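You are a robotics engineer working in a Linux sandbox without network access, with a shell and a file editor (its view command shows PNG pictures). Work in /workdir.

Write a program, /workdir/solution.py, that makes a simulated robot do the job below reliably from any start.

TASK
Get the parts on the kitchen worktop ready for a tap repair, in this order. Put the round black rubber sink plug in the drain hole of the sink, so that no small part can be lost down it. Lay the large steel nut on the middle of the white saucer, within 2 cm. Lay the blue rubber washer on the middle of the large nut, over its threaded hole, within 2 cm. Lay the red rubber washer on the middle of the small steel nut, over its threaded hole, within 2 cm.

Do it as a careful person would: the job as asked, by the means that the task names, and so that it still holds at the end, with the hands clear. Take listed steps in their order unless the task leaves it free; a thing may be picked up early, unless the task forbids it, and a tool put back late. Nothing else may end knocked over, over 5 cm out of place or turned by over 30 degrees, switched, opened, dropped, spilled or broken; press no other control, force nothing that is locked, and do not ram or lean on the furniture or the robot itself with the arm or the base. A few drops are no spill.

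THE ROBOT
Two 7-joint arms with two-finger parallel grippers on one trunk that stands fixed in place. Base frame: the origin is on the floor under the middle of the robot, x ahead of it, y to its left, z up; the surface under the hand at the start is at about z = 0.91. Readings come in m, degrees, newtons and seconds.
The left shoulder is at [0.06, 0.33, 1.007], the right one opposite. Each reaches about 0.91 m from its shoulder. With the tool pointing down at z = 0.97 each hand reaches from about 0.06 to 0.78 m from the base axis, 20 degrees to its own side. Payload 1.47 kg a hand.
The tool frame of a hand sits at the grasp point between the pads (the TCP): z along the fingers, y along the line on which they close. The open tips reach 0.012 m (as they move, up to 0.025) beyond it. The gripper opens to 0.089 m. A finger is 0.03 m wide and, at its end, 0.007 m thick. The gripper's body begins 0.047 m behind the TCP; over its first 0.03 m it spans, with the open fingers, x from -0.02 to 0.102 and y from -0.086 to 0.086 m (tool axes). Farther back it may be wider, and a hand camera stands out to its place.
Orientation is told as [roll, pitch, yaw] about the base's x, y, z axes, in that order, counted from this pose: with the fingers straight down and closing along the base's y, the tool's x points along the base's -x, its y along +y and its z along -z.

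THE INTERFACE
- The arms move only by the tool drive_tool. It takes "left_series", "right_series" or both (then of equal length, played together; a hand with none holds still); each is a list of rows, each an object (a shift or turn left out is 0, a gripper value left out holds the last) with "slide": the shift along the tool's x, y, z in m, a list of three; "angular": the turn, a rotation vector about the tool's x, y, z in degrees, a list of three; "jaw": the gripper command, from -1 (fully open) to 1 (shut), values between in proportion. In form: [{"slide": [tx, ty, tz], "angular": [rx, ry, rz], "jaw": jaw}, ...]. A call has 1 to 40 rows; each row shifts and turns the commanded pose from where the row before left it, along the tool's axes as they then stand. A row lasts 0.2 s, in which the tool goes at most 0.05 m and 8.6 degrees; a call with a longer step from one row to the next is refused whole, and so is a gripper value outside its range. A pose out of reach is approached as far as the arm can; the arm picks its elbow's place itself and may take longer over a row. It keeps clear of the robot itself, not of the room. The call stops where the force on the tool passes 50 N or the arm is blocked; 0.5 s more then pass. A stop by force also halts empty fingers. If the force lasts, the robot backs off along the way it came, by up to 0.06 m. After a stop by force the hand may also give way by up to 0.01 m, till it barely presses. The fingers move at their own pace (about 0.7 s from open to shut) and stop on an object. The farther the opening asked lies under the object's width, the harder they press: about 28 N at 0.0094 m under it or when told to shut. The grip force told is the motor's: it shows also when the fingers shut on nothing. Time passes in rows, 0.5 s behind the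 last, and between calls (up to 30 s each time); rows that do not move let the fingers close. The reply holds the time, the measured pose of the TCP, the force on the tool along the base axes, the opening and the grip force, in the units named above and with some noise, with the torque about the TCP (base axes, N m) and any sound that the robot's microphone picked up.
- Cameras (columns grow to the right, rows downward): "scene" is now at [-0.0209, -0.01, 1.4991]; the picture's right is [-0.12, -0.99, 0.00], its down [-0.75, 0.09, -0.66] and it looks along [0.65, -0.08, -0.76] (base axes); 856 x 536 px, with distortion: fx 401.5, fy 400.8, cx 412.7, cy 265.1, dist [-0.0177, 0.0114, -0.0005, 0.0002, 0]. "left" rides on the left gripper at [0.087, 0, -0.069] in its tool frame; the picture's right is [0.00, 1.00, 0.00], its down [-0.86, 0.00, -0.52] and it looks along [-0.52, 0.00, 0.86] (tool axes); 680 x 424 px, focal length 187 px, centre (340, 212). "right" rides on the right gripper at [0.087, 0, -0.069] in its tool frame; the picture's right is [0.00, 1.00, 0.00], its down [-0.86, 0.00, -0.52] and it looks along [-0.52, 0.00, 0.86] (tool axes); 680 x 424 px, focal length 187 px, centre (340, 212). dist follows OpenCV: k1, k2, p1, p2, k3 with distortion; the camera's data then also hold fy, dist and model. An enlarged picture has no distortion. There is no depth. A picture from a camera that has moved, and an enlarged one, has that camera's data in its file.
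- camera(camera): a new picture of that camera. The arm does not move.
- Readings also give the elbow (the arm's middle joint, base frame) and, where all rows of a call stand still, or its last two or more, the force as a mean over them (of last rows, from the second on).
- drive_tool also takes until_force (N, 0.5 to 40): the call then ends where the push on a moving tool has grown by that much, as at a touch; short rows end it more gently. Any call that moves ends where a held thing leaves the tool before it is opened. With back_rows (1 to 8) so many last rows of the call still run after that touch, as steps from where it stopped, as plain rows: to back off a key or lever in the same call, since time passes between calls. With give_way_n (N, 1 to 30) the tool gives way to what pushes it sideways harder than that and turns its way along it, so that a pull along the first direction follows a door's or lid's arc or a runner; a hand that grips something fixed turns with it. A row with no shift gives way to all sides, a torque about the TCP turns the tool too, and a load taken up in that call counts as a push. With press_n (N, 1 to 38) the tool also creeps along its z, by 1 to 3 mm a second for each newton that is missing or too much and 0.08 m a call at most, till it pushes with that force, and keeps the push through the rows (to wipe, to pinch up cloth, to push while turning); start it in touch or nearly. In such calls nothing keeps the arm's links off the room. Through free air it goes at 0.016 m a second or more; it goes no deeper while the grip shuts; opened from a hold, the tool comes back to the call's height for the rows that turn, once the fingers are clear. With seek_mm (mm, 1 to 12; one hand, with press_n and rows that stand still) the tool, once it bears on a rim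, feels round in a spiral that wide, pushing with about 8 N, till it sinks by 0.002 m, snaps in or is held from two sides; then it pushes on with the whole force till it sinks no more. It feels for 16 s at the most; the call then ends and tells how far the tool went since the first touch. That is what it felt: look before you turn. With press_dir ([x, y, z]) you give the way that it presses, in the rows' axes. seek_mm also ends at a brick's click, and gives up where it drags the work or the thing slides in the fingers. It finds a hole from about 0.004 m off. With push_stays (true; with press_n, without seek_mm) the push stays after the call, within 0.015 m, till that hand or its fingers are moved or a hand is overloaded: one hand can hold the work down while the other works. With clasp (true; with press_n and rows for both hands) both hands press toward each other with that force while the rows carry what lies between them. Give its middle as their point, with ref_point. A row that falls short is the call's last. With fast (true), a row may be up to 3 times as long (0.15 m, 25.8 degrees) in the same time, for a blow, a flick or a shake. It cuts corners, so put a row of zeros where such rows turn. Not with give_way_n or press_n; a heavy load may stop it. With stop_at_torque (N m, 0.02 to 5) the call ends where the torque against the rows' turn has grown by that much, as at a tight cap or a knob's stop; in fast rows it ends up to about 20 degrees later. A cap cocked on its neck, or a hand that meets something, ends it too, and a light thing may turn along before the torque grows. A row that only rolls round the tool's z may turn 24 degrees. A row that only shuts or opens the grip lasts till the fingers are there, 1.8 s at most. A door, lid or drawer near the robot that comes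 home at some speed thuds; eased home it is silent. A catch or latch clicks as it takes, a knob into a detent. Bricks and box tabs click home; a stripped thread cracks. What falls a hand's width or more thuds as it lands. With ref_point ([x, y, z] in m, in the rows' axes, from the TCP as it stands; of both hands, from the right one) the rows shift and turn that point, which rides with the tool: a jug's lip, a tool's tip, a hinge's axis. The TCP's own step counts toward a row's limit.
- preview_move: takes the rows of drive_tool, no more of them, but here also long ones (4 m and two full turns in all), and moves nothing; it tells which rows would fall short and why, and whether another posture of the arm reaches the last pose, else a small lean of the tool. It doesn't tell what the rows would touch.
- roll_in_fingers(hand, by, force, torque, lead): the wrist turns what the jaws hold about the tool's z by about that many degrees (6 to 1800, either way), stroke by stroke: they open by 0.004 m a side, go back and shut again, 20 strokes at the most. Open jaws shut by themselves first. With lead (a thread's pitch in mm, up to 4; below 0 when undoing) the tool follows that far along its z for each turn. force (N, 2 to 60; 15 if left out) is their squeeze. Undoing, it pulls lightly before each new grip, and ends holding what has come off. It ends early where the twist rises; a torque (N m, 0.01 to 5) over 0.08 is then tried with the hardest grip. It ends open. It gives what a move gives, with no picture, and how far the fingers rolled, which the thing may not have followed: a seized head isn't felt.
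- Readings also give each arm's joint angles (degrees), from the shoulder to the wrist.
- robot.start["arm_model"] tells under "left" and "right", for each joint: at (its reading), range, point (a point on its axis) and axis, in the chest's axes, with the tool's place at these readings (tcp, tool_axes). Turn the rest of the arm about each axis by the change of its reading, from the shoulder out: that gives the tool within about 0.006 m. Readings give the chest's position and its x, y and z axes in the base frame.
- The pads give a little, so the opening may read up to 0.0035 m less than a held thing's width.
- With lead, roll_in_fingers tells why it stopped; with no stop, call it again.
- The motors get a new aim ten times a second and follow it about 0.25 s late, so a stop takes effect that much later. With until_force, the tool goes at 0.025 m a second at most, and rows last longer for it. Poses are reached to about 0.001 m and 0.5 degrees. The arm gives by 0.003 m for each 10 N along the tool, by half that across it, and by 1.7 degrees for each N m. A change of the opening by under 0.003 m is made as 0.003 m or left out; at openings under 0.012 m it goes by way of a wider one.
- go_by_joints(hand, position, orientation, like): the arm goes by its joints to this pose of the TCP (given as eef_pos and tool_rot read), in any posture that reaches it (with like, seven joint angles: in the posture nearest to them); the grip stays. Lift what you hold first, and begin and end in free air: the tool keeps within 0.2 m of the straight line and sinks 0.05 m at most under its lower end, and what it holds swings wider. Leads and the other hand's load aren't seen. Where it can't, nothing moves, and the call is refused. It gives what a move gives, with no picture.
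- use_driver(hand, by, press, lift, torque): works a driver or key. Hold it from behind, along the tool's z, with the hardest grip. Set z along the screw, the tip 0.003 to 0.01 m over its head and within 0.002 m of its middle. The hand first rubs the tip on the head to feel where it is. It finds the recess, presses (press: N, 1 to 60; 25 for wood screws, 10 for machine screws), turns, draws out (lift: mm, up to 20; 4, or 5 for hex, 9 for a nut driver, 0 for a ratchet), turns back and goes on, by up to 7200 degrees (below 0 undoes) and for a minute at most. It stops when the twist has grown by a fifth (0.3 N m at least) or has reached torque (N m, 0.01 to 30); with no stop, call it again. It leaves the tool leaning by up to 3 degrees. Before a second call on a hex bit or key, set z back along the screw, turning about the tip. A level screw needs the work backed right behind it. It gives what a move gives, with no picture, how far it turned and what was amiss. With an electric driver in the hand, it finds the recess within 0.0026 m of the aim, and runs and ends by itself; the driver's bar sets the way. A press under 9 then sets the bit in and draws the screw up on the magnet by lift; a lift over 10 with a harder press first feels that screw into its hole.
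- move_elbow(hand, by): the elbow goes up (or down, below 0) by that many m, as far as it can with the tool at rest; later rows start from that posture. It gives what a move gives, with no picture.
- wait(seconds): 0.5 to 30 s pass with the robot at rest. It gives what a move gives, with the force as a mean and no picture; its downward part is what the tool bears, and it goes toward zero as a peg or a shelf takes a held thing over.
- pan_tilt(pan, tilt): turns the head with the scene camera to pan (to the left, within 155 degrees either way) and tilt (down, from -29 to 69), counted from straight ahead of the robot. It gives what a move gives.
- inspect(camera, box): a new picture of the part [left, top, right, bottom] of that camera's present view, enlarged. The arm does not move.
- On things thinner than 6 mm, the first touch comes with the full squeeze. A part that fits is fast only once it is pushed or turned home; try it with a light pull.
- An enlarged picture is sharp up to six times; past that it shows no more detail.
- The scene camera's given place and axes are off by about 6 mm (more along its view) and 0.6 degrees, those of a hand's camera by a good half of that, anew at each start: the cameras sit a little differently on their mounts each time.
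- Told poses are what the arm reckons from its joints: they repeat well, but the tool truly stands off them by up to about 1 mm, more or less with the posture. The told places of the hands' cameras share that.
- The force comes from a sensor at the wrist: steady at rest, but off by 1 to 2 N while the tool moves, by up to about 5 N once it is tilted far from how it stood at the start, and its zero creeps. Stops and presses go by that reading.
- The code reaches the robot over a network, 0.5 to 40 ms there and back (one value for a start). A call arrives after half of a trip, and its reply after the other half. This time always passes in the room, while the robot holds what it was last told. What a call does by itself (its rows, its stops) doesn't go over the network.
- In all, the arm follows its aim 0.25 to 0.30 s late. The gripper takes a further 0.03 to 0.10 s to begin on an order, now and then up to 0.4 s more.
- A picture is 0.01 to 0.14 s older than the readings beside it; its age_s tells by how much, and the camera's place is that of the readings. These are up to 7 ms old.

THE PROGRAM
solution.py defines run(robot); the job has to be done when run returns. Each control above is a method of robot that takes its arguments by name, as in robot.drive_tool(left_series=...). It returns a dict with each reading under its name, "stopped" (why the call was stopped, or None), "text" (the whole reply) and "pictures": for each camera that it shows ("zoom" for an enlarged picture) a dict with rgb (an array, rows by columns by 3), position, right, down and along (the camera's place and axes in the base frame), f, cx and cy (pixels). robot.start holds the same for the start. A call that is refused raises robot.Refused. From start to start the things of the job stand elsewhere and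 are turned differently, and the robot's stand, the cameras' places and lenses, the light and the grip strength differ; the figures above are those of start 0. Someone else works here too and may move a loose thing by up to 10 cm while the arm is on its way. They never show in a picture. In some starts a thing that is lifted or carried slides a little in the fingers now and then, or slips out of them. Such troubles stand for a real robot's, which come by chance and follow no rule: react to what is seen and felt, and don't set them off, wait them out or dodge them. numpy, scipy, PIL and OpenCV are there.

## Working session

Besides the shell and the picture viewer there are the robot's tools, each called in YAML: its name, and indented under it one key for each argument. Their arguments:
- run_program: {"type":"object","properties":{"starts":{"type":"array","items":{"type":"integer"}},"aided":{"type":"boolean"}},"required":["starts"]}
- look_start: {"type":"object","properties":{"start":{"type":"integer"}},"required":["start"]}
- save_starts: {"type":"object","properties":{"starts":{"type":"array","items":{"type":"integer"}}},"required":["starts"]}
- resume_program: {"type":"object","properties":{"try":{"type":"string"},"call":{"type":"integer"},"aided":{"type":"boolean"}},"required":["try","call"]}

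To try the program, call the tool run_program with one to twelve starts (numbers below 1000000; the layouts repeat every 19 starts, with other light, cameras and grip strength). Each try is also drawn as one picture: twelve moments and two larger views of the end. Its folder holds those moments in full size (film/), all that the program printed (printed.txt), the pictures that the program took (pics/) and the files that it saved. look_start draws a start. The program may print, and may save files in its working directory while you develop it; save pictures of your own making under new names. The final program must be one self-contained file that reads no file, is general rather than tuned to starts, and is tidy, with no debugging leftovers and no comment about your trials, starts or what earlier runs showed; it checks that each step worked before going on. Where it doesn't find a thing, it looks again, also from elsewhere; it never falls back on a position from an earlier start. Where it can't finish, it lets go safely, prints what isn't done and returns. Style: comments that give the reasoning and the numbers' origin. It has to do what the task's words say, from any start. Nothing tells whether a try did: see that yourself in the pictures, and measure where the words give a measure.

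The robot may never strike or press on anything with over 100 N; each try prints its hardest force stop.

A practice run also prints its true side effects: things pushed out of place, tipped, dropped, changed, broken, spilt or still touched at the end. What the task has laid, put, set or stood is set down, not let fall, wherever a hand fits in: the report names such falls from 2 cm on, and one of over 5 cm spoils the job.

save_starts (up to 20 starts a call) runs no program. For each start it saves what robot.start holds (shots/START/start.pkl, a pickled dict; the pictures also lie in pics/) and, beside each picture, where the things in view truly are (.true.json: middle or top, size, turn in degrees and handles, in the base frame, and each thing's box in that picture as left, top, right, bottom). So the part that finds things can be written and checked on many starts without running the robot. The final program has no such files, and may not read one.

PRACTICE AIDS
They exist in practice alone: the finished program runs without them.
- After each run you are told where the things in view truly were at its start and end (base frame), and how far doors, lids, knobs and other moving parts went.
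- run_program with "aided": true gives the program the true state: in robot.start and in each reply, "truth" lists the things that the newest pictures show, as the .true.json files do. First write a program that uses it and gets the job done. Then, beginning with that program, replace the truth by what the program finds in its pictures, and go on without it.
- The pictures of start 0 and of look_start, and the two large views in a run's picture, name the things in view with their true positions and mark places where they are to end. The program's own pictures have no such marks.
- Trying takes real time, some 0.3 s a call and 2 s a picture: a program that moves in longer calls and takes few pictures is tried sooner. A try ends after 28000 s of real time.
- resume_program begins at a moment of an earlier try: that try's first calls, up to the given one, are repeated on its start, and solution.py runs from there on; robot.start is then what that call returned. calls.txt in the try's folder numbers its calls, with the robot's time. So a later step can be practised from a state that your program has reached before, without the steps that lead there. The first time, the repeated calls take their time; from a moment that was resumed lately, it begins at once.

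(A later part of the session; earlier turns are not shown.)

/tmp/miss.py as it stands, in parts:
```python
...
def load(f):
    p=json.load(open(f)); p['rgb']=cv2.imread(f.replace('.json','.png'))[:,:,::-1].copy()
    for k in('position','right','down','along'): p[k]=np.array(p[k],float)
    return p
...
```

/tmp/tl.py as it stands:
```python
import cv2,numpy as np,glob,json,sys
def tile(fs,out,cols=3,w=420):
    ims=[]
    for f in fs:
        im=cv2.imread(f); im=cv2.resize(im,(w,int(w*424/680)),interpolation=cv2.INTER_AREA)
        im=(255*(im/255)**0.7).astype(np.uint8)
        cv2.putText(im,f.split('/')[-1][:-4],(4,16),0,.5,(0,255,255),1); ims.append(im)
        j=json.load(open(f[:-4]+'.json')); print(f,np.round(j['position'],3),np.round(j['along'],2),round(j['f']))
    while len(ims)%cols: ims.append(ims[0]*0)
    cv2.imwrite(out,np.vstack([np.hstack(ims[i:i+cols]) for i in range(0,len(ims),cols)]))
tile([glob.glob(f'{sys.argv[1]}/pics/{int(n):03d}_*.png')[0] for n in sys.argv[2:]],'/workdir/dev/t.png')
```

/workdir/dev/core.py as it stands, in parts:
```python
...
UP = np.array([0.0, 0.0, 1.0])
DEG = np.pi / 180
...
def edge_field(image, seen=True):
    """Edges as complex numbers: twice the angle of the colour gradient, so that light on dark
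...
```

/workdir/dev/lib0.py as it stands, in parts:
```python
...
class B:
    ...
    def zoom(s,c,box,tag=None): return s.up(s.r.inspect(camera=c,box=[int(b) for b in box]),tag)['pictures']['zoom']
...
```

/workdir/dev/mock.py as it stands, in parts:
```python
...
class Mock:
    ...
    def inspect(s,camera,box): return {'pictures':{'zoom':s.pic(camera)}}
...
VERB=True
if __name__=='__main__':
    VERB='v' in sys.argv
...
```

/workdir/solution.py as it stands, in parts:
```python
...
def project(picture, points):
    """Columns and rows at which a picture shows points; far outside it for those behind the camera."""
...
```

```bash
cd /workdir && python3 /tmp/tl.py runs/043_start284 97 106 108 110 127 131 134 143 145 && sed -n 420,700p src/60_job.py
```

```text
runs/043_start284/pics/097_zoom.png [0.425 0.481 1.049] [-0.33 -0.4  -0.85] 1056
runs/043_start284/pics/106_zoom.png [0.602 0.409 1.052] [-0.48 -0.18 -0.86] 198
runs/043_start284/pics/108_zoom.png [0.602 0.409 1.052] [-0.48 -0.18 -0.86] 489
runs/043_start284/pics/110_zoom.png [-0.031  0.058  1.518] [ 0.62  0.51 -0.59] 1833
runs/043_start284/pics/127_zoom.png [-0.033 -0.042  1.498] [ 0.55 -0.34 -0.76] 1692
runs/043_start284/pics/131_zoom.png [0.432 0.294 1.126] [-0.51  0.   -0.86] 200
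runs/043_start284/pics/134_zoom.png [0.626 0.265 1.125] [-0.19  0.   -0.98] 235
runs/043_start284/pics/143_zoom.png [0.414 0.628 1.208] [-0.39 -0.33 -0.86] 408
runs/043_start284/pics/145_zoom.png [ 0.423 -0.     1.124] [-0.4   0.34 -0.85] 278
        self.held = Hold(hand, kind, tilt, foot)
        self.forget(kind, self.known[kind].foot)
        ring = np.insert(polygon(kind.radius - 0.009, 8), 2, 0.01, axis=1)
        centres = foot + ring @ tool_axes(np.array([0, 0, 0, 0, tilt, 0]))
        hand.load = np.insert(centres, 3, 0.008, axis=1)

    # Laying down ----------------------------------------------------------------------------------

    def fall(self, points):
        """How far a thing might fall from these points. The saucer, hard to pick from, counts as deep."""
        depth = self.kitchen.fall(points)
        if SAUCER in self.known:
            distance = np.linalg.norm(points[..., :2] - self.known[SAUCER].foot[:2], axis=-1)
            depth += np.interp(distance - SAUCER.radius, (0.02, 0.04), (0.15, 0))
        return depth

    def carry_to(self, seat, aside):
        """Bring the held thing over a seat; return the stance, or None if this grasp does not fit there."""
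        hand, kind, tilt, foot = self.held
        stances = all_stances(np.arange(0, 360, 6), [tilt / DEG])
        options = approaches(kind, seat, stances, foot)
        # Hovering a little short of the seat lets the camera see it past the held thing.
        options[:, 0, :2] -= aside * np.column_stack([np.cos(stances[:, 0]), np.sin(stances[:, 0])])
        planner = hand.planner(kind.grasp.opening, alone=True)
        room = np.minimum(self.rate(planner, kind, seat, stances, foot), planner.rate(options[:, :1]))
        merits = merit(room, self.ease(hand, seat.foot, stances))
        try:
            return stances[[hand.travel(options, merits, self.fall)]]
        except NoWay:
            return None

    def line_up(self, target):
        """Hover by the target, till two looks in a row agree; return the stance as carry_to does."""
        if target is DRAIN:                     # it cannot have moved since the survey
            return self.carry_to(self.seat(target), 0)
        aim = None
        for _ in range(6):
            seat = self.seat(target)
            arriving = aim is None or np.linalg.norm(seat.foot - aim.foot) > 0.012
            if arriving:
                aim, stance = seat, self.carry_to(seat, 0.022)
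                if stance is None:
                    return None
            self.look_closely(self.held.hand, target)
            if not arriving and np.linalg.norm(self.seat(target).foot - seat.foot) < 0.002:
                return stance
        raise Setback(f"the hand could not be lined up with the {target.name}")

    def lower(self, seat, stance, push=0):
        """Set the held thing down on a seat by touch, let go, and rise to where the camera sees it."""
        hand, kind, _, foot = self.held
        supposed = approaches(kind, seat, stance, foot)[0, -1]
        self.look_at_held()
        hover, halfway, near, down = approaches(kind, seat, stance, self.held.foot)[0]
        hand.go(halfway)
        hand.go(near)
        # Feeling ends short of the worktop, 0.008 lower, in case the small nut has just been moved away.
        touched = hand.feel_down(near[2] - min(down[2], supposed[2]) + 0.005)
        if touched and hand.holding:
            if push:
                hand.feel_down(0.008, push)
            hand.set_opening(kind.grasp.opening)
            self.known[kind] = replace(seat, turn=stance[0, 0] + 90 * DEG)
        if hand.holding:                        # it may sit higher than it seemed: feel deeper next time
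            self.held = self.held._replace(foot=(seat.foot - hand.position) @ hand.axes)
        else:
            self.let_go()
        hand.go(near)
        hand.go(hover)
            raise Setback(f"the {kind.name} did not come to rest where it was lowered")

    def let_go(self):
        hand, kind, _, _ = self.held
        self.held, hand.load = None, hand.load[:0]
        self.lost[kind] = hand.position

    def set_aside(self, toward):
        """Put the held thing on the free spot nearest to a point, where it is easy to take again."""
        spots = [self.on_surface(self.kitchen.origin[:2] + spot) for spot in FREE_SPOTS]
        for foot in sorted(spots, key=lambda spot: np.linalg.norm(spot - toward)):
            if all(np.linalg.norm(foot - s.foot) > k.radius + 0.05 for k, s in self.known.items()):
                stance = self.carry_to(Sighting(foot), 0)
                if stance is not None:
                    return self.lower(Sighting(foot), stance)
        raise Setback(f"there is no free spot for the {self.held.kind.name}")

    def turn_over(self):
        """Stand the tipped plug on its rim, leaning so far the other way that it comes to lie flat.

        Where the basin is too narrow for a steep grasp, it takes a second go, on the open worktop.
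        """
        plug = self.known[TIPPED_PLUG]
        for way in (1, -1):                     # from above, it looks alike leaning either way
            with reported():
                self.known[TIPPED_PLUG] = replace(plug, lean=way * plug.lean)
                self.pick(TIPPED_PLUG, self.seat(DRAIN))
                break
        self.known.pop(TIPPED_PLUG, None)
        self.forget(PLUG, plug.foot)
        if self.held:
            self.set_aside(self.held.hand.position)
            self.forget(PLUG, self.known.pop(TIPPED_PLUG).foot)

    def seat(self, target):
        return Sighting(self.find(target).foot + np.interp(0, *target.top) * UP)

    def off_middle(self, kind, target):
        return np.linalg.norm(self.known[kind].foot[:2] - self.known[target].foot[:2])

    def lay(self, step):
        """Try one step. It may end with the thing set aside for a better grasp."""
        kind, target, tolerance = step
        if TIPPED_PLUG in self.known:
            return self.turn_over()
        if not self.held:
            self.pick(kind, self.seat(target))
        hand, stance = self.held.hand, self.line_up(target)
        if stance is None:
            return self.set_aside(self.seat(target).foot)
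        if target is LARGE_NUT and SAUCER in self.known and self.off_middle(target, SAUCER) > 0.014:
            self.forget(target, self.known[target].foot)
            raise Setback("the large nut has left the middle of the saucer")
        self.lower(self.seat(target), stance, PLUG_PUSH if kind is PLUG else 0)
        if target is SAUCER:                    # a nut is now hidden, but was felt
            self.look_closely(hand, target)
        if self.look_closely(hand, kind).tilt > ASKEW:
            raise Setback(f"the {kind.name} lies askew on the {target.name}")
        if target is DRAIN:
            drain = self.known[DRAIN]
            self.known[DRAIN] = spot_flange(self.hand_view(hand, drain.foot, 0.06), drain, self.known[PLUG])
        off = self.off_middle(kind, target)
        if off > tolerance:
            raise Setback(f"the {kind.name} lies {off:.3f} m off the middle of the {target.name}")
        self.done.append(step)
        del self.lost[kind]
        print(f"The {kind.name} is on the {target.name}, {off:.3f} m from its middle.")

    def review(self):
        """Look at the saucer once more, as what was laid on it may have been shifted since."""
        for picture, _ in self.views([self.known[SAUCER].foot], PATCH_REACH):
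            saucer, nut, washer = (spot(picture, kind, self.known[kind].foot, MOVED_BY)
                                   for kind in (SAUCER, LARGE_NUT, BLUE_WASHER))
            # A washer that had slid off the nut would lie at least 0.019 from the middle.
            if saucer and washer and np.linalg.norm(washer.foot[:2] - saucer.foot[:2]) < 0.015:
                return
        if nut or washer:                       # a nut that does not show is under the washer
            self.known[LARGE_NUT].foot[:2] = (nut or washer).foot[:2]
        self.forget(BLUE_WASHER, self.known[BLUE_WASHER].foot)
        raise Setback("the things on the saucer have shifted")

    # The course of the work -----------------------------------------------------------------------

    def locate_sink(self):
        """The drain's x and y to about 0.015, from all three cameras; in doubt, the head looks round."""
        pictures = [self.robot.camera(camera=name)["pictures"][name] for name in HANDS]
        guesses = [spot_sink([*pictures, self.scene], *SINK_RANGE)]
        for y in (0.9, 0.3, -0.3):
            if max(guesses)[0] < 1.15:          # a sink in plain sight leads by about 1.3
                view = self.turn_head(np.array([SINK_RANGE[0][0], y, SHEET_Z]))
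                guesses.append(spot_sink([*pictures, view], *SINK_RANGE))
        return max(guesses)[1]

    def survey(self):
        """Place the kitchen to about 0.002 by a close look at the drain, as the hands pass near the tap."""
        self.kitchen.origin[:2] = self.locate_sink()
        for hand in sorted(self.hands, key=lambda hand: hand.side * hand.position[1]):
            hand.park()
        guess = self.kitchen.origin + BASIN_Z * UP
        for swing in (0, -60, 60):
            hand = self.go_and_see(guess, swing)
            hand.set_opening(PLUG.grasp.opening)
            self.calibrate(hand)
            drain = spot(self.hand_view(hand, guess, 0.1), DRAIN, guess, 0.07)
            if drain is not None:
                self.known[DRAIN], self.kitchen.origin[:2] = drain, drain.foot[:2]
                self.kitchen.surveyed = True
                return
        raise NotFound("the drain was not found")

    def put_down(self, keep_for=None):
        """After a setback: note that the held thing fell, or set it down unless its way is clear."""
        if self.held and self.held.hand.holding and not (keep_for and keep_for.kind is self.held.kind
                                                         and keep_for.target in self.known):
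            with reported():
                self.set_aside(self.held.hand.position)
        if self.held and not self.held.hand.holding:
            self.let_go()

    def next_step(self):
        return next((step for step in STEPS if step not in self.done), None)

    def work(self):
        attempts = Counter()
        while (step := self.next_step()) and attempts[step] < ATTEMPTS:
            attempts[step] += 1
            try:
                if not self.kitchen.surveyed:
                    self.survey()
                self.lay(step)
                if not self.next_step():
                    self.review()
            except (Setback, self.robot.Refused) as why:
                print(f"Setback: {why}.")
                # A search goes over the whole counter, so one more of them is enough.
                attempts[step] += 3 * isinstance(why, NotFound)
                self.put_down(keep_for=self.next_step())

    def finish(self):
        """Leave nothing in the fingers, take the hands clear, and tell what is left undone."""
        self.put_down()
        if self.held:
            hand = self.held.hand
            with reported():
                hand.feel_down(hand.position[2] - self.kitchen.surface(hand.position))
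                hand.set_opening(self.held.kind.grasp.opening)
                hand.go(shifted(hand.aim, HOVER * UP))
        for hand in self.hands:
            with reported():
                hand.park()
        for step in STEPS:
            if step not in self.done:
                print(f"Not done: the {step.kind.name} is not on the {step.target.name}.")


def run(robot):
    job = Job(robot)
    try:
        job.work()
    finally:
        job.finish()
```

View /workdir/dev/t.png

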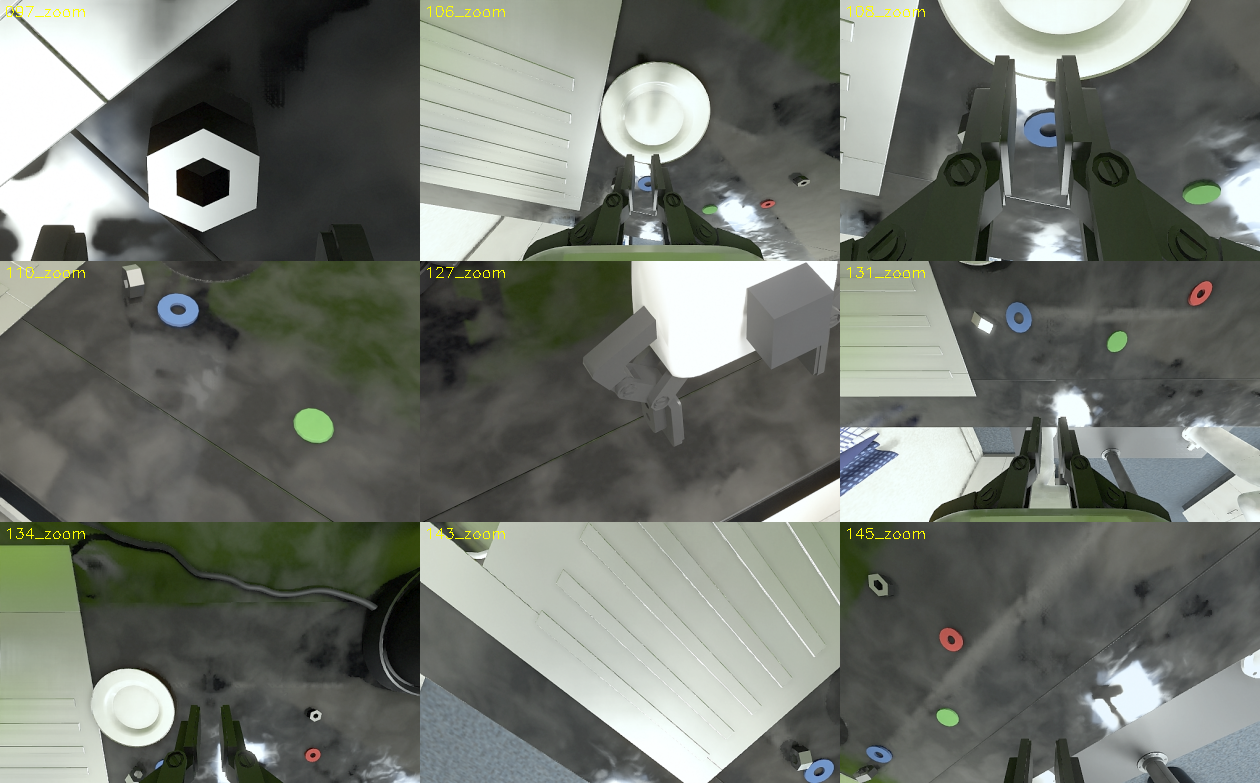

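```bash
cd /workdir/dev && ls && cat build.py && cat t_edge.py && cat t_resume.py && cat > /tmp/crop284.py <<'EOF'
import sys,glob,json,cv2,numpy as np
sys.path.insert(0,'/workdir')
import solution as S
P=np.array([.437,.385,.922])
ims=[]
for f in sorted(glob.glob('/workdir/runs/043_start284/pics/*.png')):
    n=int(f.split('/')[-1][:3])
    if n<106: continue
    j=json.load(open(f[:-4]+'.json')); im=cv2.imread(f)
    if 'dist' in j: j['dist']=np.array(j['dist'])
    u,v=S.project(j,P); d=np.linalg.norm(P-j['position']); r=.03*j['f']/d
    if not(r/2<u<im.shape[1]-r/2 and r/2<v<im.shape[0]-r/2) or r<15: continue
    M=np.array([[70/r,0,70-u*70/r],[0,70/r,70-v*70/r]])
    c=cv2.warpAffine(im,M,(140,140),flags=cv2.INTER_CUBIC); c=(255*(c/255)**.7).astype(np.uint8)
    cv2.putText(c,str(n),(2,12),0,.4,(0,255,255),1); ims.append(c)
print(len(ims))
while len(ims)%9: ims.append(ims[0]*0)
cv2.imwrite('t.png',np.vstack([np.hstack(ims[i:i+9]) for i in range(0,len(ims),9)]))
EOF
python3 /tmp/crop284.py
```

```text
60_job_old.txt
aid.py
build.py
cal.pkl
calls.py
caps.py
carve.py
check.py
core.py
cw.py
data.py
e1.py
e2.py
e3.py
e4.py
e5.py
e6.py
e7.py
ed.py
events.py
extra.json
falsefit.py
g.py
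kin.py
lib0.py
log.py
m0.png
m1.png
m2.png
m3.png
m4.png
mock.py
mont.py
moves.pkl
occ.pkl
ortho.py
q.py
replay.py
show.py
showocc.py
sight.py
sink.py
state.py
stress.py
t.png
t_drag.py
t_drop.py
t_edge.py
t_off.py
t_plug.py
t_probe.py
t_resume.py
t_review.py
t_wash.py
tab.py
tab2.py
tile.py
tri.py
v.py
va.py
verb.py
x.py
x2.py
import glob,sys
src=''.join(open(f).read() for f in sorted(glob.glob('/workdir/src/*.py')))
open('/workdir/dev/core.py','w').write(src)
if len(sys.argv)>1:
    for h in sys.argv[1:]:
        if h!='final': src+='\n\n'+open(f'/workdir/dev/{h}.py').read()
    open('/workdir/solution.py','w').write(src.rstrip('\n')+'\n')
# experiment: stand the washers on edge on purpose, to practise the recovery
STEPS = STEPS[1:]
ATTEMPTS = 16
_PLACES = {BLUE_WASHER: ['free', 'by saucer', 'by saucer'], RED_WASHER: ['by nut', 'by saucer', 'by nut', 'front']}
_line_up, _pick = Job.line_up, Job.pick
_grasps = Job.grasps
def _gr(self, hand, kind, seat):
    stances, merits = _grasps(self, hand, kind, seat)
    if _PLACES.get(kind): merits = merits - 1.0 * (np.abs(stances[:, 1] / DEG + 32) > 1)
    return stances, merits
Job.grasps = _gr
def _stand(self, target):
    hand, kind, tilt, foot = self.held
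    if not _PLACES.get(kind) or abs(tilt / DEG + 32) > 1: return _line_up(self, target)
    what = _PLACES[kind].pop(0); rng = np.random.default_rng(len(self.robot.log))
    for _ in range(300):
        a = rng.uniform(0, 6.28); d = np.array([np.cos(a), np.sin(a), 0]); o = self.kitchen.origin
        p = {'free': o + (rng.uniform(-.2, 0), rng.uniform(-.9, -.55), 0), 'by saucer': self.find(SAUCER).foot + (0.067 + kind.radius * 1.3) * d,
             'by nut': self.find(SMALL_NUT).foot + 0.04 * d, 'front': o + (-.26, rng.uniform(-.9, -.55), 0)}[what]
        p = self.on_surface(p)
        if p[0] - o[0] > -.265 and all(np.linalg.norm((p - s.foot)[:2]) > k.radius + 0.022 for k, s in self.known.items()): break
    self.held = self.held._replace(tilt=58 * DEG, foot=np.array([-0.015, 0, tip_length(kind.grasp.width)]))
    stance = self.carry_to(Sighting(p), 0)
    if stance is None: print('no stance'); self.held = Hold(hand, kind, tilt, foot); return _line_up(self, target)
    hover, _, near, _ = approaches(kind, Sighting(p), stance, self.held.foot)[0]
    hand.go(near); hand.feel_down(0.02); hand.set_opening(kind.grasp.opening); self.robot.wait(seconds=1)
    hand.go(shifted(hand.aim, 0.05 * UP)); self.robot.camera(camera=hand.name)
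    t = self.robot.T[_NAMES[kind.name]]
    print('STOOD', len(self.robot.log), kind.name, what, np.round(t['centre'], 3), 'tilt', t['tilt'], 'head', round(stance[0, 0] / DEG))
    raise Setback('dropped')
Job.line_up = _stand
_tip = Job.tip_over
def _tp(self, hand, kind, washer):
    t = self.robot.T[_NAMES[kind.name]]; print('  TIP', len(self.robot.log), washer.foot.round(3), washer.axes[:, 2].round(2), 'true', np.round(t['centre'], 3), t['tilt'])
    try: _tip(self, hand, kind, washer)
    finally: t = self.robot.T[_NAMES[kind.name]]; print('   ->', len(self.robot.log), np.round(t['centre'], 3), t['tilt'])
Job.tip_over = _tp
# experiment: go on from a moment of a logged aided run at which a washer has just been lost
import pickle
_RUN, _CALL, _KIND = '035_start271', 312, RED_WASHER
def run(robot):
    L = pickle.load(open(f'/workdir/runs/{_RUN}/log.pkl', 'rb'))['log']; T = {}; st = {}
    for _, _, r in L[:_CALL + 1]:
        st.update(r)
        for t in r.get('truth') or []: T[t['name']] = t
    pics = {c: {**p, 'rgb': np.zeros((536, 856, 3) if c == 'scene' else (424, 680, 3), 'u1')} for c, p in L[0][2]['pictures'].items()}
    robot.start = {**st, **robot.start, 'pictures': pics}
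    job = Job(robot); job.kitchen.origin[:2] = T['sink outlet']['top'][:2]; job.kitchen.surveyed = True
    job.scene = robot.camera(camera='scene')['pictures']['scene']
    for k in (SAUCER, LARGE_NUT, SMALL_NUT, BLUE_WASHER):
        t = T[_NAMES[k.name]]; job.known[k] = Sighting(np.array([*t['centre'][:2], t['foot_top_z'][0]]))
    job.done = list(STEPS[:[s.kind for s in STEPS].index(_KIND)]); job.lost[_KIND] = job.hands[1].position
    for h in job.hands: h.asked = h.opening
    job.calibrate(job.hands[1])
    try: job.work()
    finally: job.finish()
46
```

View /workdir/dev/t.png

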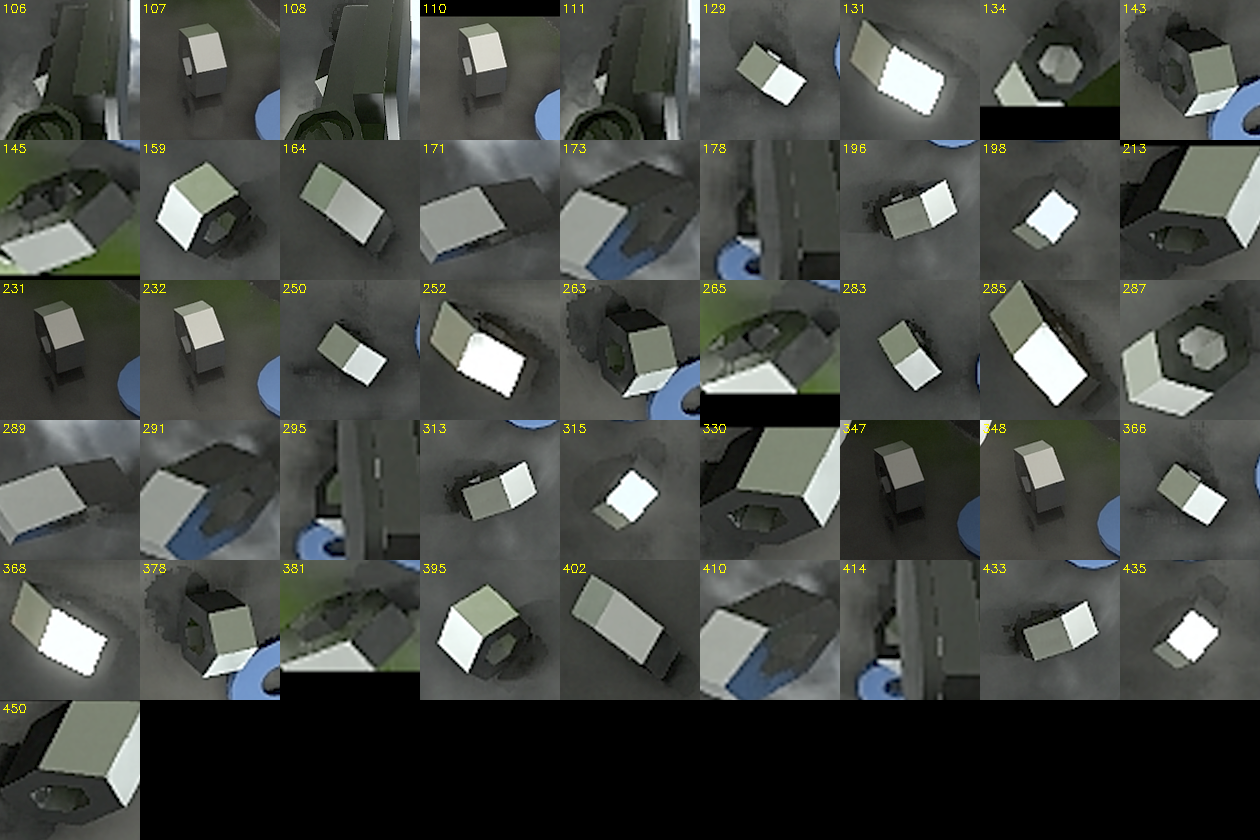

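```bash
cd /workdir/dev && cat > roof.py <<'EOF'
import sys,glob,json,cv2,numpy as np,time
from core import *
def line_fits(picture, edges, lines, shifts):
    u, v = project(picture, np.linspace(lines[:, 0], lines[:, 1], 6)[1:-1] + shifts[:, None, None])
    across = -np.exp(2j * np.arctan2(v[:, -1] - v[:, 0], u[:, -1] - u[:, 0]))
    return (ndimage.map_coordinates(edges, (v, u), order=1) / across[:, None]).real.mean(1)
def roof(heading):
    gable=np.array([(-.0126,.019),(0,.0263),(.0126,.019)])
    near,far=(np.insert(gable,0,x,axis=1) for x in (-.0062,.0062))
    lines=np.array([*zip(near,far),*zip(near,near[1:]),*zip(far,far[1:])])
    return lines@Rotation.from_rotvec(heading*UP).as_matrix().T
def grid(step,count):
    s=np.arange(-count,count+1)*step
    return np.stack(np.meshgrid(s,s,[0]),-1).reshape(-1,3)
def spot_on_side(picture,around,reach,n=6):
    sharp=edge_field(picture['rgb']); px=picture['f']/np.linalg.norm(around-picture['position'])
    soft=ndimage.gaussian_filter(sharp,.001*px); fine=ndimage.gaussian_filter(sharp,0)
    feet=around+grid(.0025,int(reach/.0025)); hs=np.arange(0,180,15)*DEG
    F=np.array([np.sqrt(np.maximum(line_fits(picture,soft,roof(h),feet),0)).mean(1) for h in hs])
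    best=F.max(0); out=[]
    for _ in range(n):
        i=best.argmax(); best[np.linalg.norm(feet-feet[i],axis=1)<.012]=-1
        f2=feet[i]+grid(.0004,7); h2=hs[F[:,i].argmax()]+np.arange(-9,10,3)*DEG
        L=np.array([line_fits(picture,fine,roof(h),f2) for h in h2]); G=np.sqrt(np.maximum(L,0)).mean(2)**2
        a,b=np.unravel_index(G.argmax(),G.shape); out.append((G[a,b],f2[b],h2[a],L[a,b]))
    return out
if __name__=='__main__':
    P=np.array([.437,.385,.91])
    for f in sorted(glob.glob('/workdir/runs/043_start284/pics/*zoom.png')):
        n=int(f.split('/')[-1][:3])
        if not 106<=n<=230: continue
        j=json.load(open(f[:-4]+'.json')); j['rgb']=cv2.imread(f)[...,::-1]; e=np.array(j['position'])
        ray=np.array(j['along'])+np.array(j['right'])*(j['rgb'].shape[1]/2-j['cx'])/j['f']+np.array(j['down'])*(j['rgb'].shape[0]/2-j['cy'])/j['f']
        c=e+ray*(.91-e[2])/ray[2]
        t=time.time(); o=spot_on_side(j,c,.17); t=time.time()-t
        tr=[x for x in o if np.linalg.norm(x[1]-P)<.022]; fa=[x for x in o if np.linalg.norm(x[1]-P)>=.022]
        fm=lambda l:(lambda x:f'{x[0]:.2f} {x[1][:2].round(3)} {x[2]/DEG:4.0f} {x[3].round(1)}')(max(l,key=lambda x:x[0])) if l else '-'
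        print(n,round(j['f']),f'{t:.1f}s','TRUE',fm(tr),' FALSE',fm(fa))
EOF
OMP_NUM_THREADS=1 python3 roof.py
```

```text
106 198 0.8s TRUE -  FALSE 0.51 [0.393 0.386]  144 [0.1 0.5 0.7 0.5 0.4 0.7 0.8]
107 2108 0.8s TRUE 0.67 [0.44  0.391]  144 [0.7 1.  0.5 0.8 0.9 0.6 0.4]  FALSE 0.30 [0.614 0.427]   96 [ 0.5 -0.2  0.2  0.5  0.5  0.6  0.3]
108 489 0.7s TRUE -  FALSE 0.47 [0.465 0.222]  174 [-0.   0.8  0.9  0.5  1.   0.1  0.9]
110 1833 0.8s TRUE 0.76 [0.44  0.392]  144 [0.8 1.  0.7 0.7 0.6 0.8 0.8]  FALSE 0.29 [0.462 0.339]   69 [0.2 0.2 0.1 0.5 0.5 0.7 0.1]
111 187 0.7s TRUE -  FALSE 0.49 [0.434 0.211]  108 [ 0.6  0.5  0.9  0.5  0.6 -0.1  0.9]
112 2099 0.8s TRUE -  FALSE 0.34 [0.695 0.256]   69 [ 0.6  0.7  0.4  0.4  0.1  0.8 -0.1]
113 2109 0.8s TRUE -  FALSE 0.70 [0.683 0.712]  138 [0.9 1.  0.3 0.9 0.8 0.9 0.4]
115 2097 0.8s TRUE -  FALSE 0.51 [0.894 0.523]  108 [ 0.8  0.8  0.4  0.8 -0.4  0.7  0.7]
116 2104 0.9s TRUE -  FALSE 0.21 [0.333 0.606]   36 [-0.2  0.8  0.4  0.   0.1  0.7  0.1]
120 1365 0.9s TRUE -  FALSE 0.32 [ 0.495 -0.001]   63 [0.2 0.7 0.4 0.3 0.4 0.4 0.2]
123 2109 0.8s TRUE -  FALSE 0.45 [0.807 0.568]  114 [ 0.8  0.8  0.3  0.9  0.2  0.7 -0.2]
124 2114 0.8s TRUE -  FALSE 0.57 [0.523 0.901]  135 [ 1.   0.9  0.5  1.  -0.3  0.9  0.5]
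127 1692 0.8s TRUE -  FALSE 0.30 [ 0.471 -0.06 ]   84 [0.2 0.2 0.4 0.5 0.1 0.6 0.3]
129 326 0.7s TRUE 0.79 [0.436 0.385]  144 [0.9 0.9 0.9 0.4 0.8 0.9 0.9]  FALSE 0.34 [0.44  0.479]    0 [ 0.8 -0.1 -0.   0.5  0.5  0.8  0.8]
131 200 0.7s TRUE 0.80 [0.437 0.386]  144 [0.9 0.9 0.6 0.8 0.8 0.8 0.9]  FALSE 0.55 [0.158 0.453]   90 [ 0.3  0.9  0.9 -0.5  0.9  0.8  0.9]
134 235 0.7s TRUE -  FALSE 0.39 [0.488 0.173]   93 [0.4 0.7 0.1 0.7 0.4 0.1 0.6]
136 250 0.7s TRUE -  FALSE 0.42 [0.454 0.409]  147 [0.6 0.3 0.1 0.3 0.9 0.3 0.8]
138 251 0.7s TRUE -  FALSE 0.33 [0.642 0.611]   27 [ 0.6 -0.  -0.2  0.3  0.9  0.7  0.9]
143 408 0.7s TRUE -  FALSE 0.39 [0.281 0.543]   66 [ 0.4  0.4 -0.3  0.4  0.8  0.6  0.7]
145 278 0.7s TRUE -  FALSE 0.40 [0.233 0.093]   63 [ 0.8 -0.  -0.   0.9  0.8  0.7  0.7]
148 441 0.7s TRUE -  FALSE 0.55 [0.59  0.774]   27 [0.1 0.9 0.9 0.3 0.9 0.3 0.8]
152 428 0.6s TRUE -  FALSE 0.33 [0.485 0.904]  141 [0.7 0.5 0.3 0.5 0.1 0.2 0.1]
155 377 0.7s TRUE -  FALSE 0.34 [ 0.272 -0.081]   18 [0.5 0.4 0.2 0.5 0.3 0.5 0.2]
159 239 0.7s TRUE 0.82 [0.435 0.384]  144 [0.6 0.9 0.9 0.8 0.8 0.8 0.9]  FALSE 0.42 [0.408 0.258]  153 [ 0.6 -0.2  0.5  0.5  0.2  0.8  0.9]
164 328 0.7s TRUE 0.84 [0.437 0.386]  144 [0.8 0.8 0.9 0.8 0.8 0.9 0.9]  FALSE 0.37 [0.51  0.136]  171 [0.4 0.1 0.5 0.2 0.8 0.5 0.4]
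169 237 0.7s TRUE -  FALSE 0.36 [0.523 0.256]   36 [ 0.2  0.4  0.5 -0.   0.8  0.6  0.5]
171 276 0.7s TRUE -  FALSE 0.36 [0.637 0.685]  168 [ 0.5 -0.3 -0.1  0.7  0.7  0.9  0.7]
173 240 0.7s TRUE -  FALSE 0.35 [0.642 0.609]   30 [ 0.3 -0.2 -0.1  0.5  0.9  0.8  0.9]
178 200 0.7s TRUE -  FALSE 0.38 [0.355 0.418]   -3 [-0.1 -0.2  0.8  0.7  0.8  0.8  0.7]
182 198 0.7s TRUE -  FALSE 0.46 [ 0.227 -0.026]  102 [0.9 0.  0.1 0.9 0.7 0.5 0.8]
187 370 0.7s TRUE -  FALSE 0.37 [0.673 0.612]   27 [ 0.7 -0.2  0.3  0.5  0.5  0.7  0.4]
191 273 0.6s TRUE -  FALSE 0.30 [0.513 0.923]  132 [-0.5  0.3  0.6  0.4  0.5  0.5  0.2]
196 278 0.7s TRUE 0.85 [0.436 0.384]  144 [0.9 0.9 0.7 0.9 0.9 0.8 0.9]  FALSE 0.34 [0.389 0.313]  150 [-0.2  0.2  0.7  0.2  0.6  0.5  0.6]
198 202 0.7s TRUE 0.70 [0.438 0.386]  144 [0.9 0.9 0.8 0.5 0.9 0.4 0.8]  FALSE 0.41 [0.414 0.471]   -3 [ 0.8 -0.1 -0.1  0.8  0.7  0.9  0.8]
200 277 0.7s TRUE -  FALSE 0.32 [0.536 0.26 ]  138 [0.  0.7 0.7 0.2 0.6 0.  0.5]
205 489 0.7s TRUE -  FALSE 0.40 [0.743 0.617]   36 [0.4 0.8 0.2 0.4 0.3 0.2 0.6]
209 235 0.7s TRUE -  FALSE 0.36 [0.642 0.615]   36 [ 0.5  0.1 -0.1  0.6  0.6  0.9  0.6]
213 321 0.7s TRUE -  FALSE 0.39 [0.281 0.496]   66 [0.6 0.2 0.2 0.6 0.5 0.1 0.6]
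216 203 0.7s TRUE -  FALSE 0.40 [0.239 0.22 ]   -3 [0.1 0.6 0.8 0.  0.7 0.3 0.7]
220 372 0.7s TRUE -  FALSE 0.41 [0.607 0.792]  108 [ 0.9  0.9  0.9  0.6  0.8 -0.3 -0. ]
224 327 0.7s TRUE -  FALSE 0.31 [0.433 1.032]   96 [-0.4  0.2  0.4  0.4  0.5  0.7  0.5]
228 273 0.7s TRUE -  FALSE 0.34 [ 0.322 -0.156]    9 [-0.5 -0.4  0.6  0.8  0.6  0.6  0.7]
```

```bash
cd /workdir/dev && sed -n 1,40p ../src/00_head.py && cat ed.py && cat > /tmp/e.py <<'EOF'
from ed import sub
V,J='50_vision','60_job'
import ed,inspect
print(inspect.signature(sub))
EOF
PYTHONPATH=. python3 /tmp/e.py; python3 --version; cat verb.py check.py log.py
```

```text
"""Get the parts on the kitchen worktop ready for a tap repair.

The sink plug goes in the drain, the large nut on the saucer, the blue washer on the large nut and
the red washer on the small nut, in this order.

The head camera finds the sink, which places a model of the fitted kitchen. Every move is planned
against that model. A loose thing is looked for with the head and the hand cameras, and looked at
again from just above it before the fingers go down, since someone may have moved it. Heights are
felt, not trusted. A step counts as done only when a picture shows the thing in its place.

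Lengths are in metres and angles in radians. A pose is [x, y, z, heading, tilt, roll] of the
TCP. The hand's camera is on the side that the heading points to, a positive tilt swings the
fingertips that way, and a positive roll swings them to the left of it.
"""
from collections import Counter, namedtuple
from contextlib import contextmanager, suppress
from dataclasses import dataclass, field, replace
from functools import partial
from itertools import islice, product

import cv2
import numpy as np
from scipy import ndimage
from scipy.spatial.distance import cdist
from scipy.spatial.transform import Rotation

HANDS = ("left", "right")
UP = np.array([0.0, 0.0, 1.0])
DEG = np.pi / 180
RANDOM = np.random.default_rng(0)


class Setback(Exception):
    """A step did not work; the message says why."""


class NoWay(Setback):
    """No way to the goal was found, and nothing has moved."""


def sub(f,*pairs):
    f='/workdir/src/'+f if '/' not in f else f
    s=open(f).read()
    for a,b in pairs:
        assert s.count(a)==1,(f,s.count(a),a); s=s.replace(a,b)
    open(f,'w').write(s)
(f, *pairs)
Python 3.13.15
_travel = Hand.travel
def _tr(self, options, merits, fall=None):
    i = _travel(self, options, merits, fall); o = options[i][0]
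    print('  #%d' % len(self.robot.log), self.name[0], (o[:3] - self.kitchen.origin).round(3), np.degrees(o[3:]).round(), 'm %.3f' % merits[i], file=open('verb.txt', 'a'))
    return i
Hand.travel = _tr
# prints every sighting next to the truth (aided runs); the program itself does not use the truth
_NAMES={'sink plug':'sink plug','tipped plug':'sink plug','large nut':'m sixteen nut','small nut':'m ten nut','blue washer':'trap washer','red washer':'hose washer','saucer':'saucer','key tag':'key tag','drain':'sink outlet'}
_spot = spot
def spot(picture, kind, around, reach, *a, **k):
    s = _spot(picture, kind, around, reach, *a, **k)
    QUERIES.append((picture['call'], kind.name, np.array(around), reach, np.array(picture['position']), s and (s.foot, s.turn, s.size, s.fit, s.lean)))
    return s
import pickle as _pickle, time as _time
class _Logged:
    def __init__(s, robot):
        s._r = robot; s.start = robot.start; s.Refused = robot.Refused; s.log = []; s.T = {}; s.note('start', {}, robot.start)
    def note(s, name, args, reply):
        for t in reply.get('truth') or []: s.T[t['name']] = t
        for p in (reply.get('pictures') or {}).values():
            p['truth'] = {t['name']: t for t in reply.get('truth') or []}; p['call'] = len(s.log)
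        s.log.append((name, args, {k: ({c: {a: b for a, b in p.items() if a != 'rgb'} for c, p in v.items()} if k == 'pictures' and v else v) for k, v in reply.items()}))
    def __getattr__(s, name):
        def call(**args):
            reply = getattr(s._r, name)(**args); s.note(name, args, reply); return reply
        return call
_run = run
QUERIES = []
def run(robot):
    r = _Logged(robot); t = _time.time()
    try: _run(r)
    finally:
        _pickle.dump({'log': r.log, 'queries': QUERIES}, open('log.pkl', 'wb')); print('cpu', round(_time.process_time()), 'wall', round(_time.time() - t))
```

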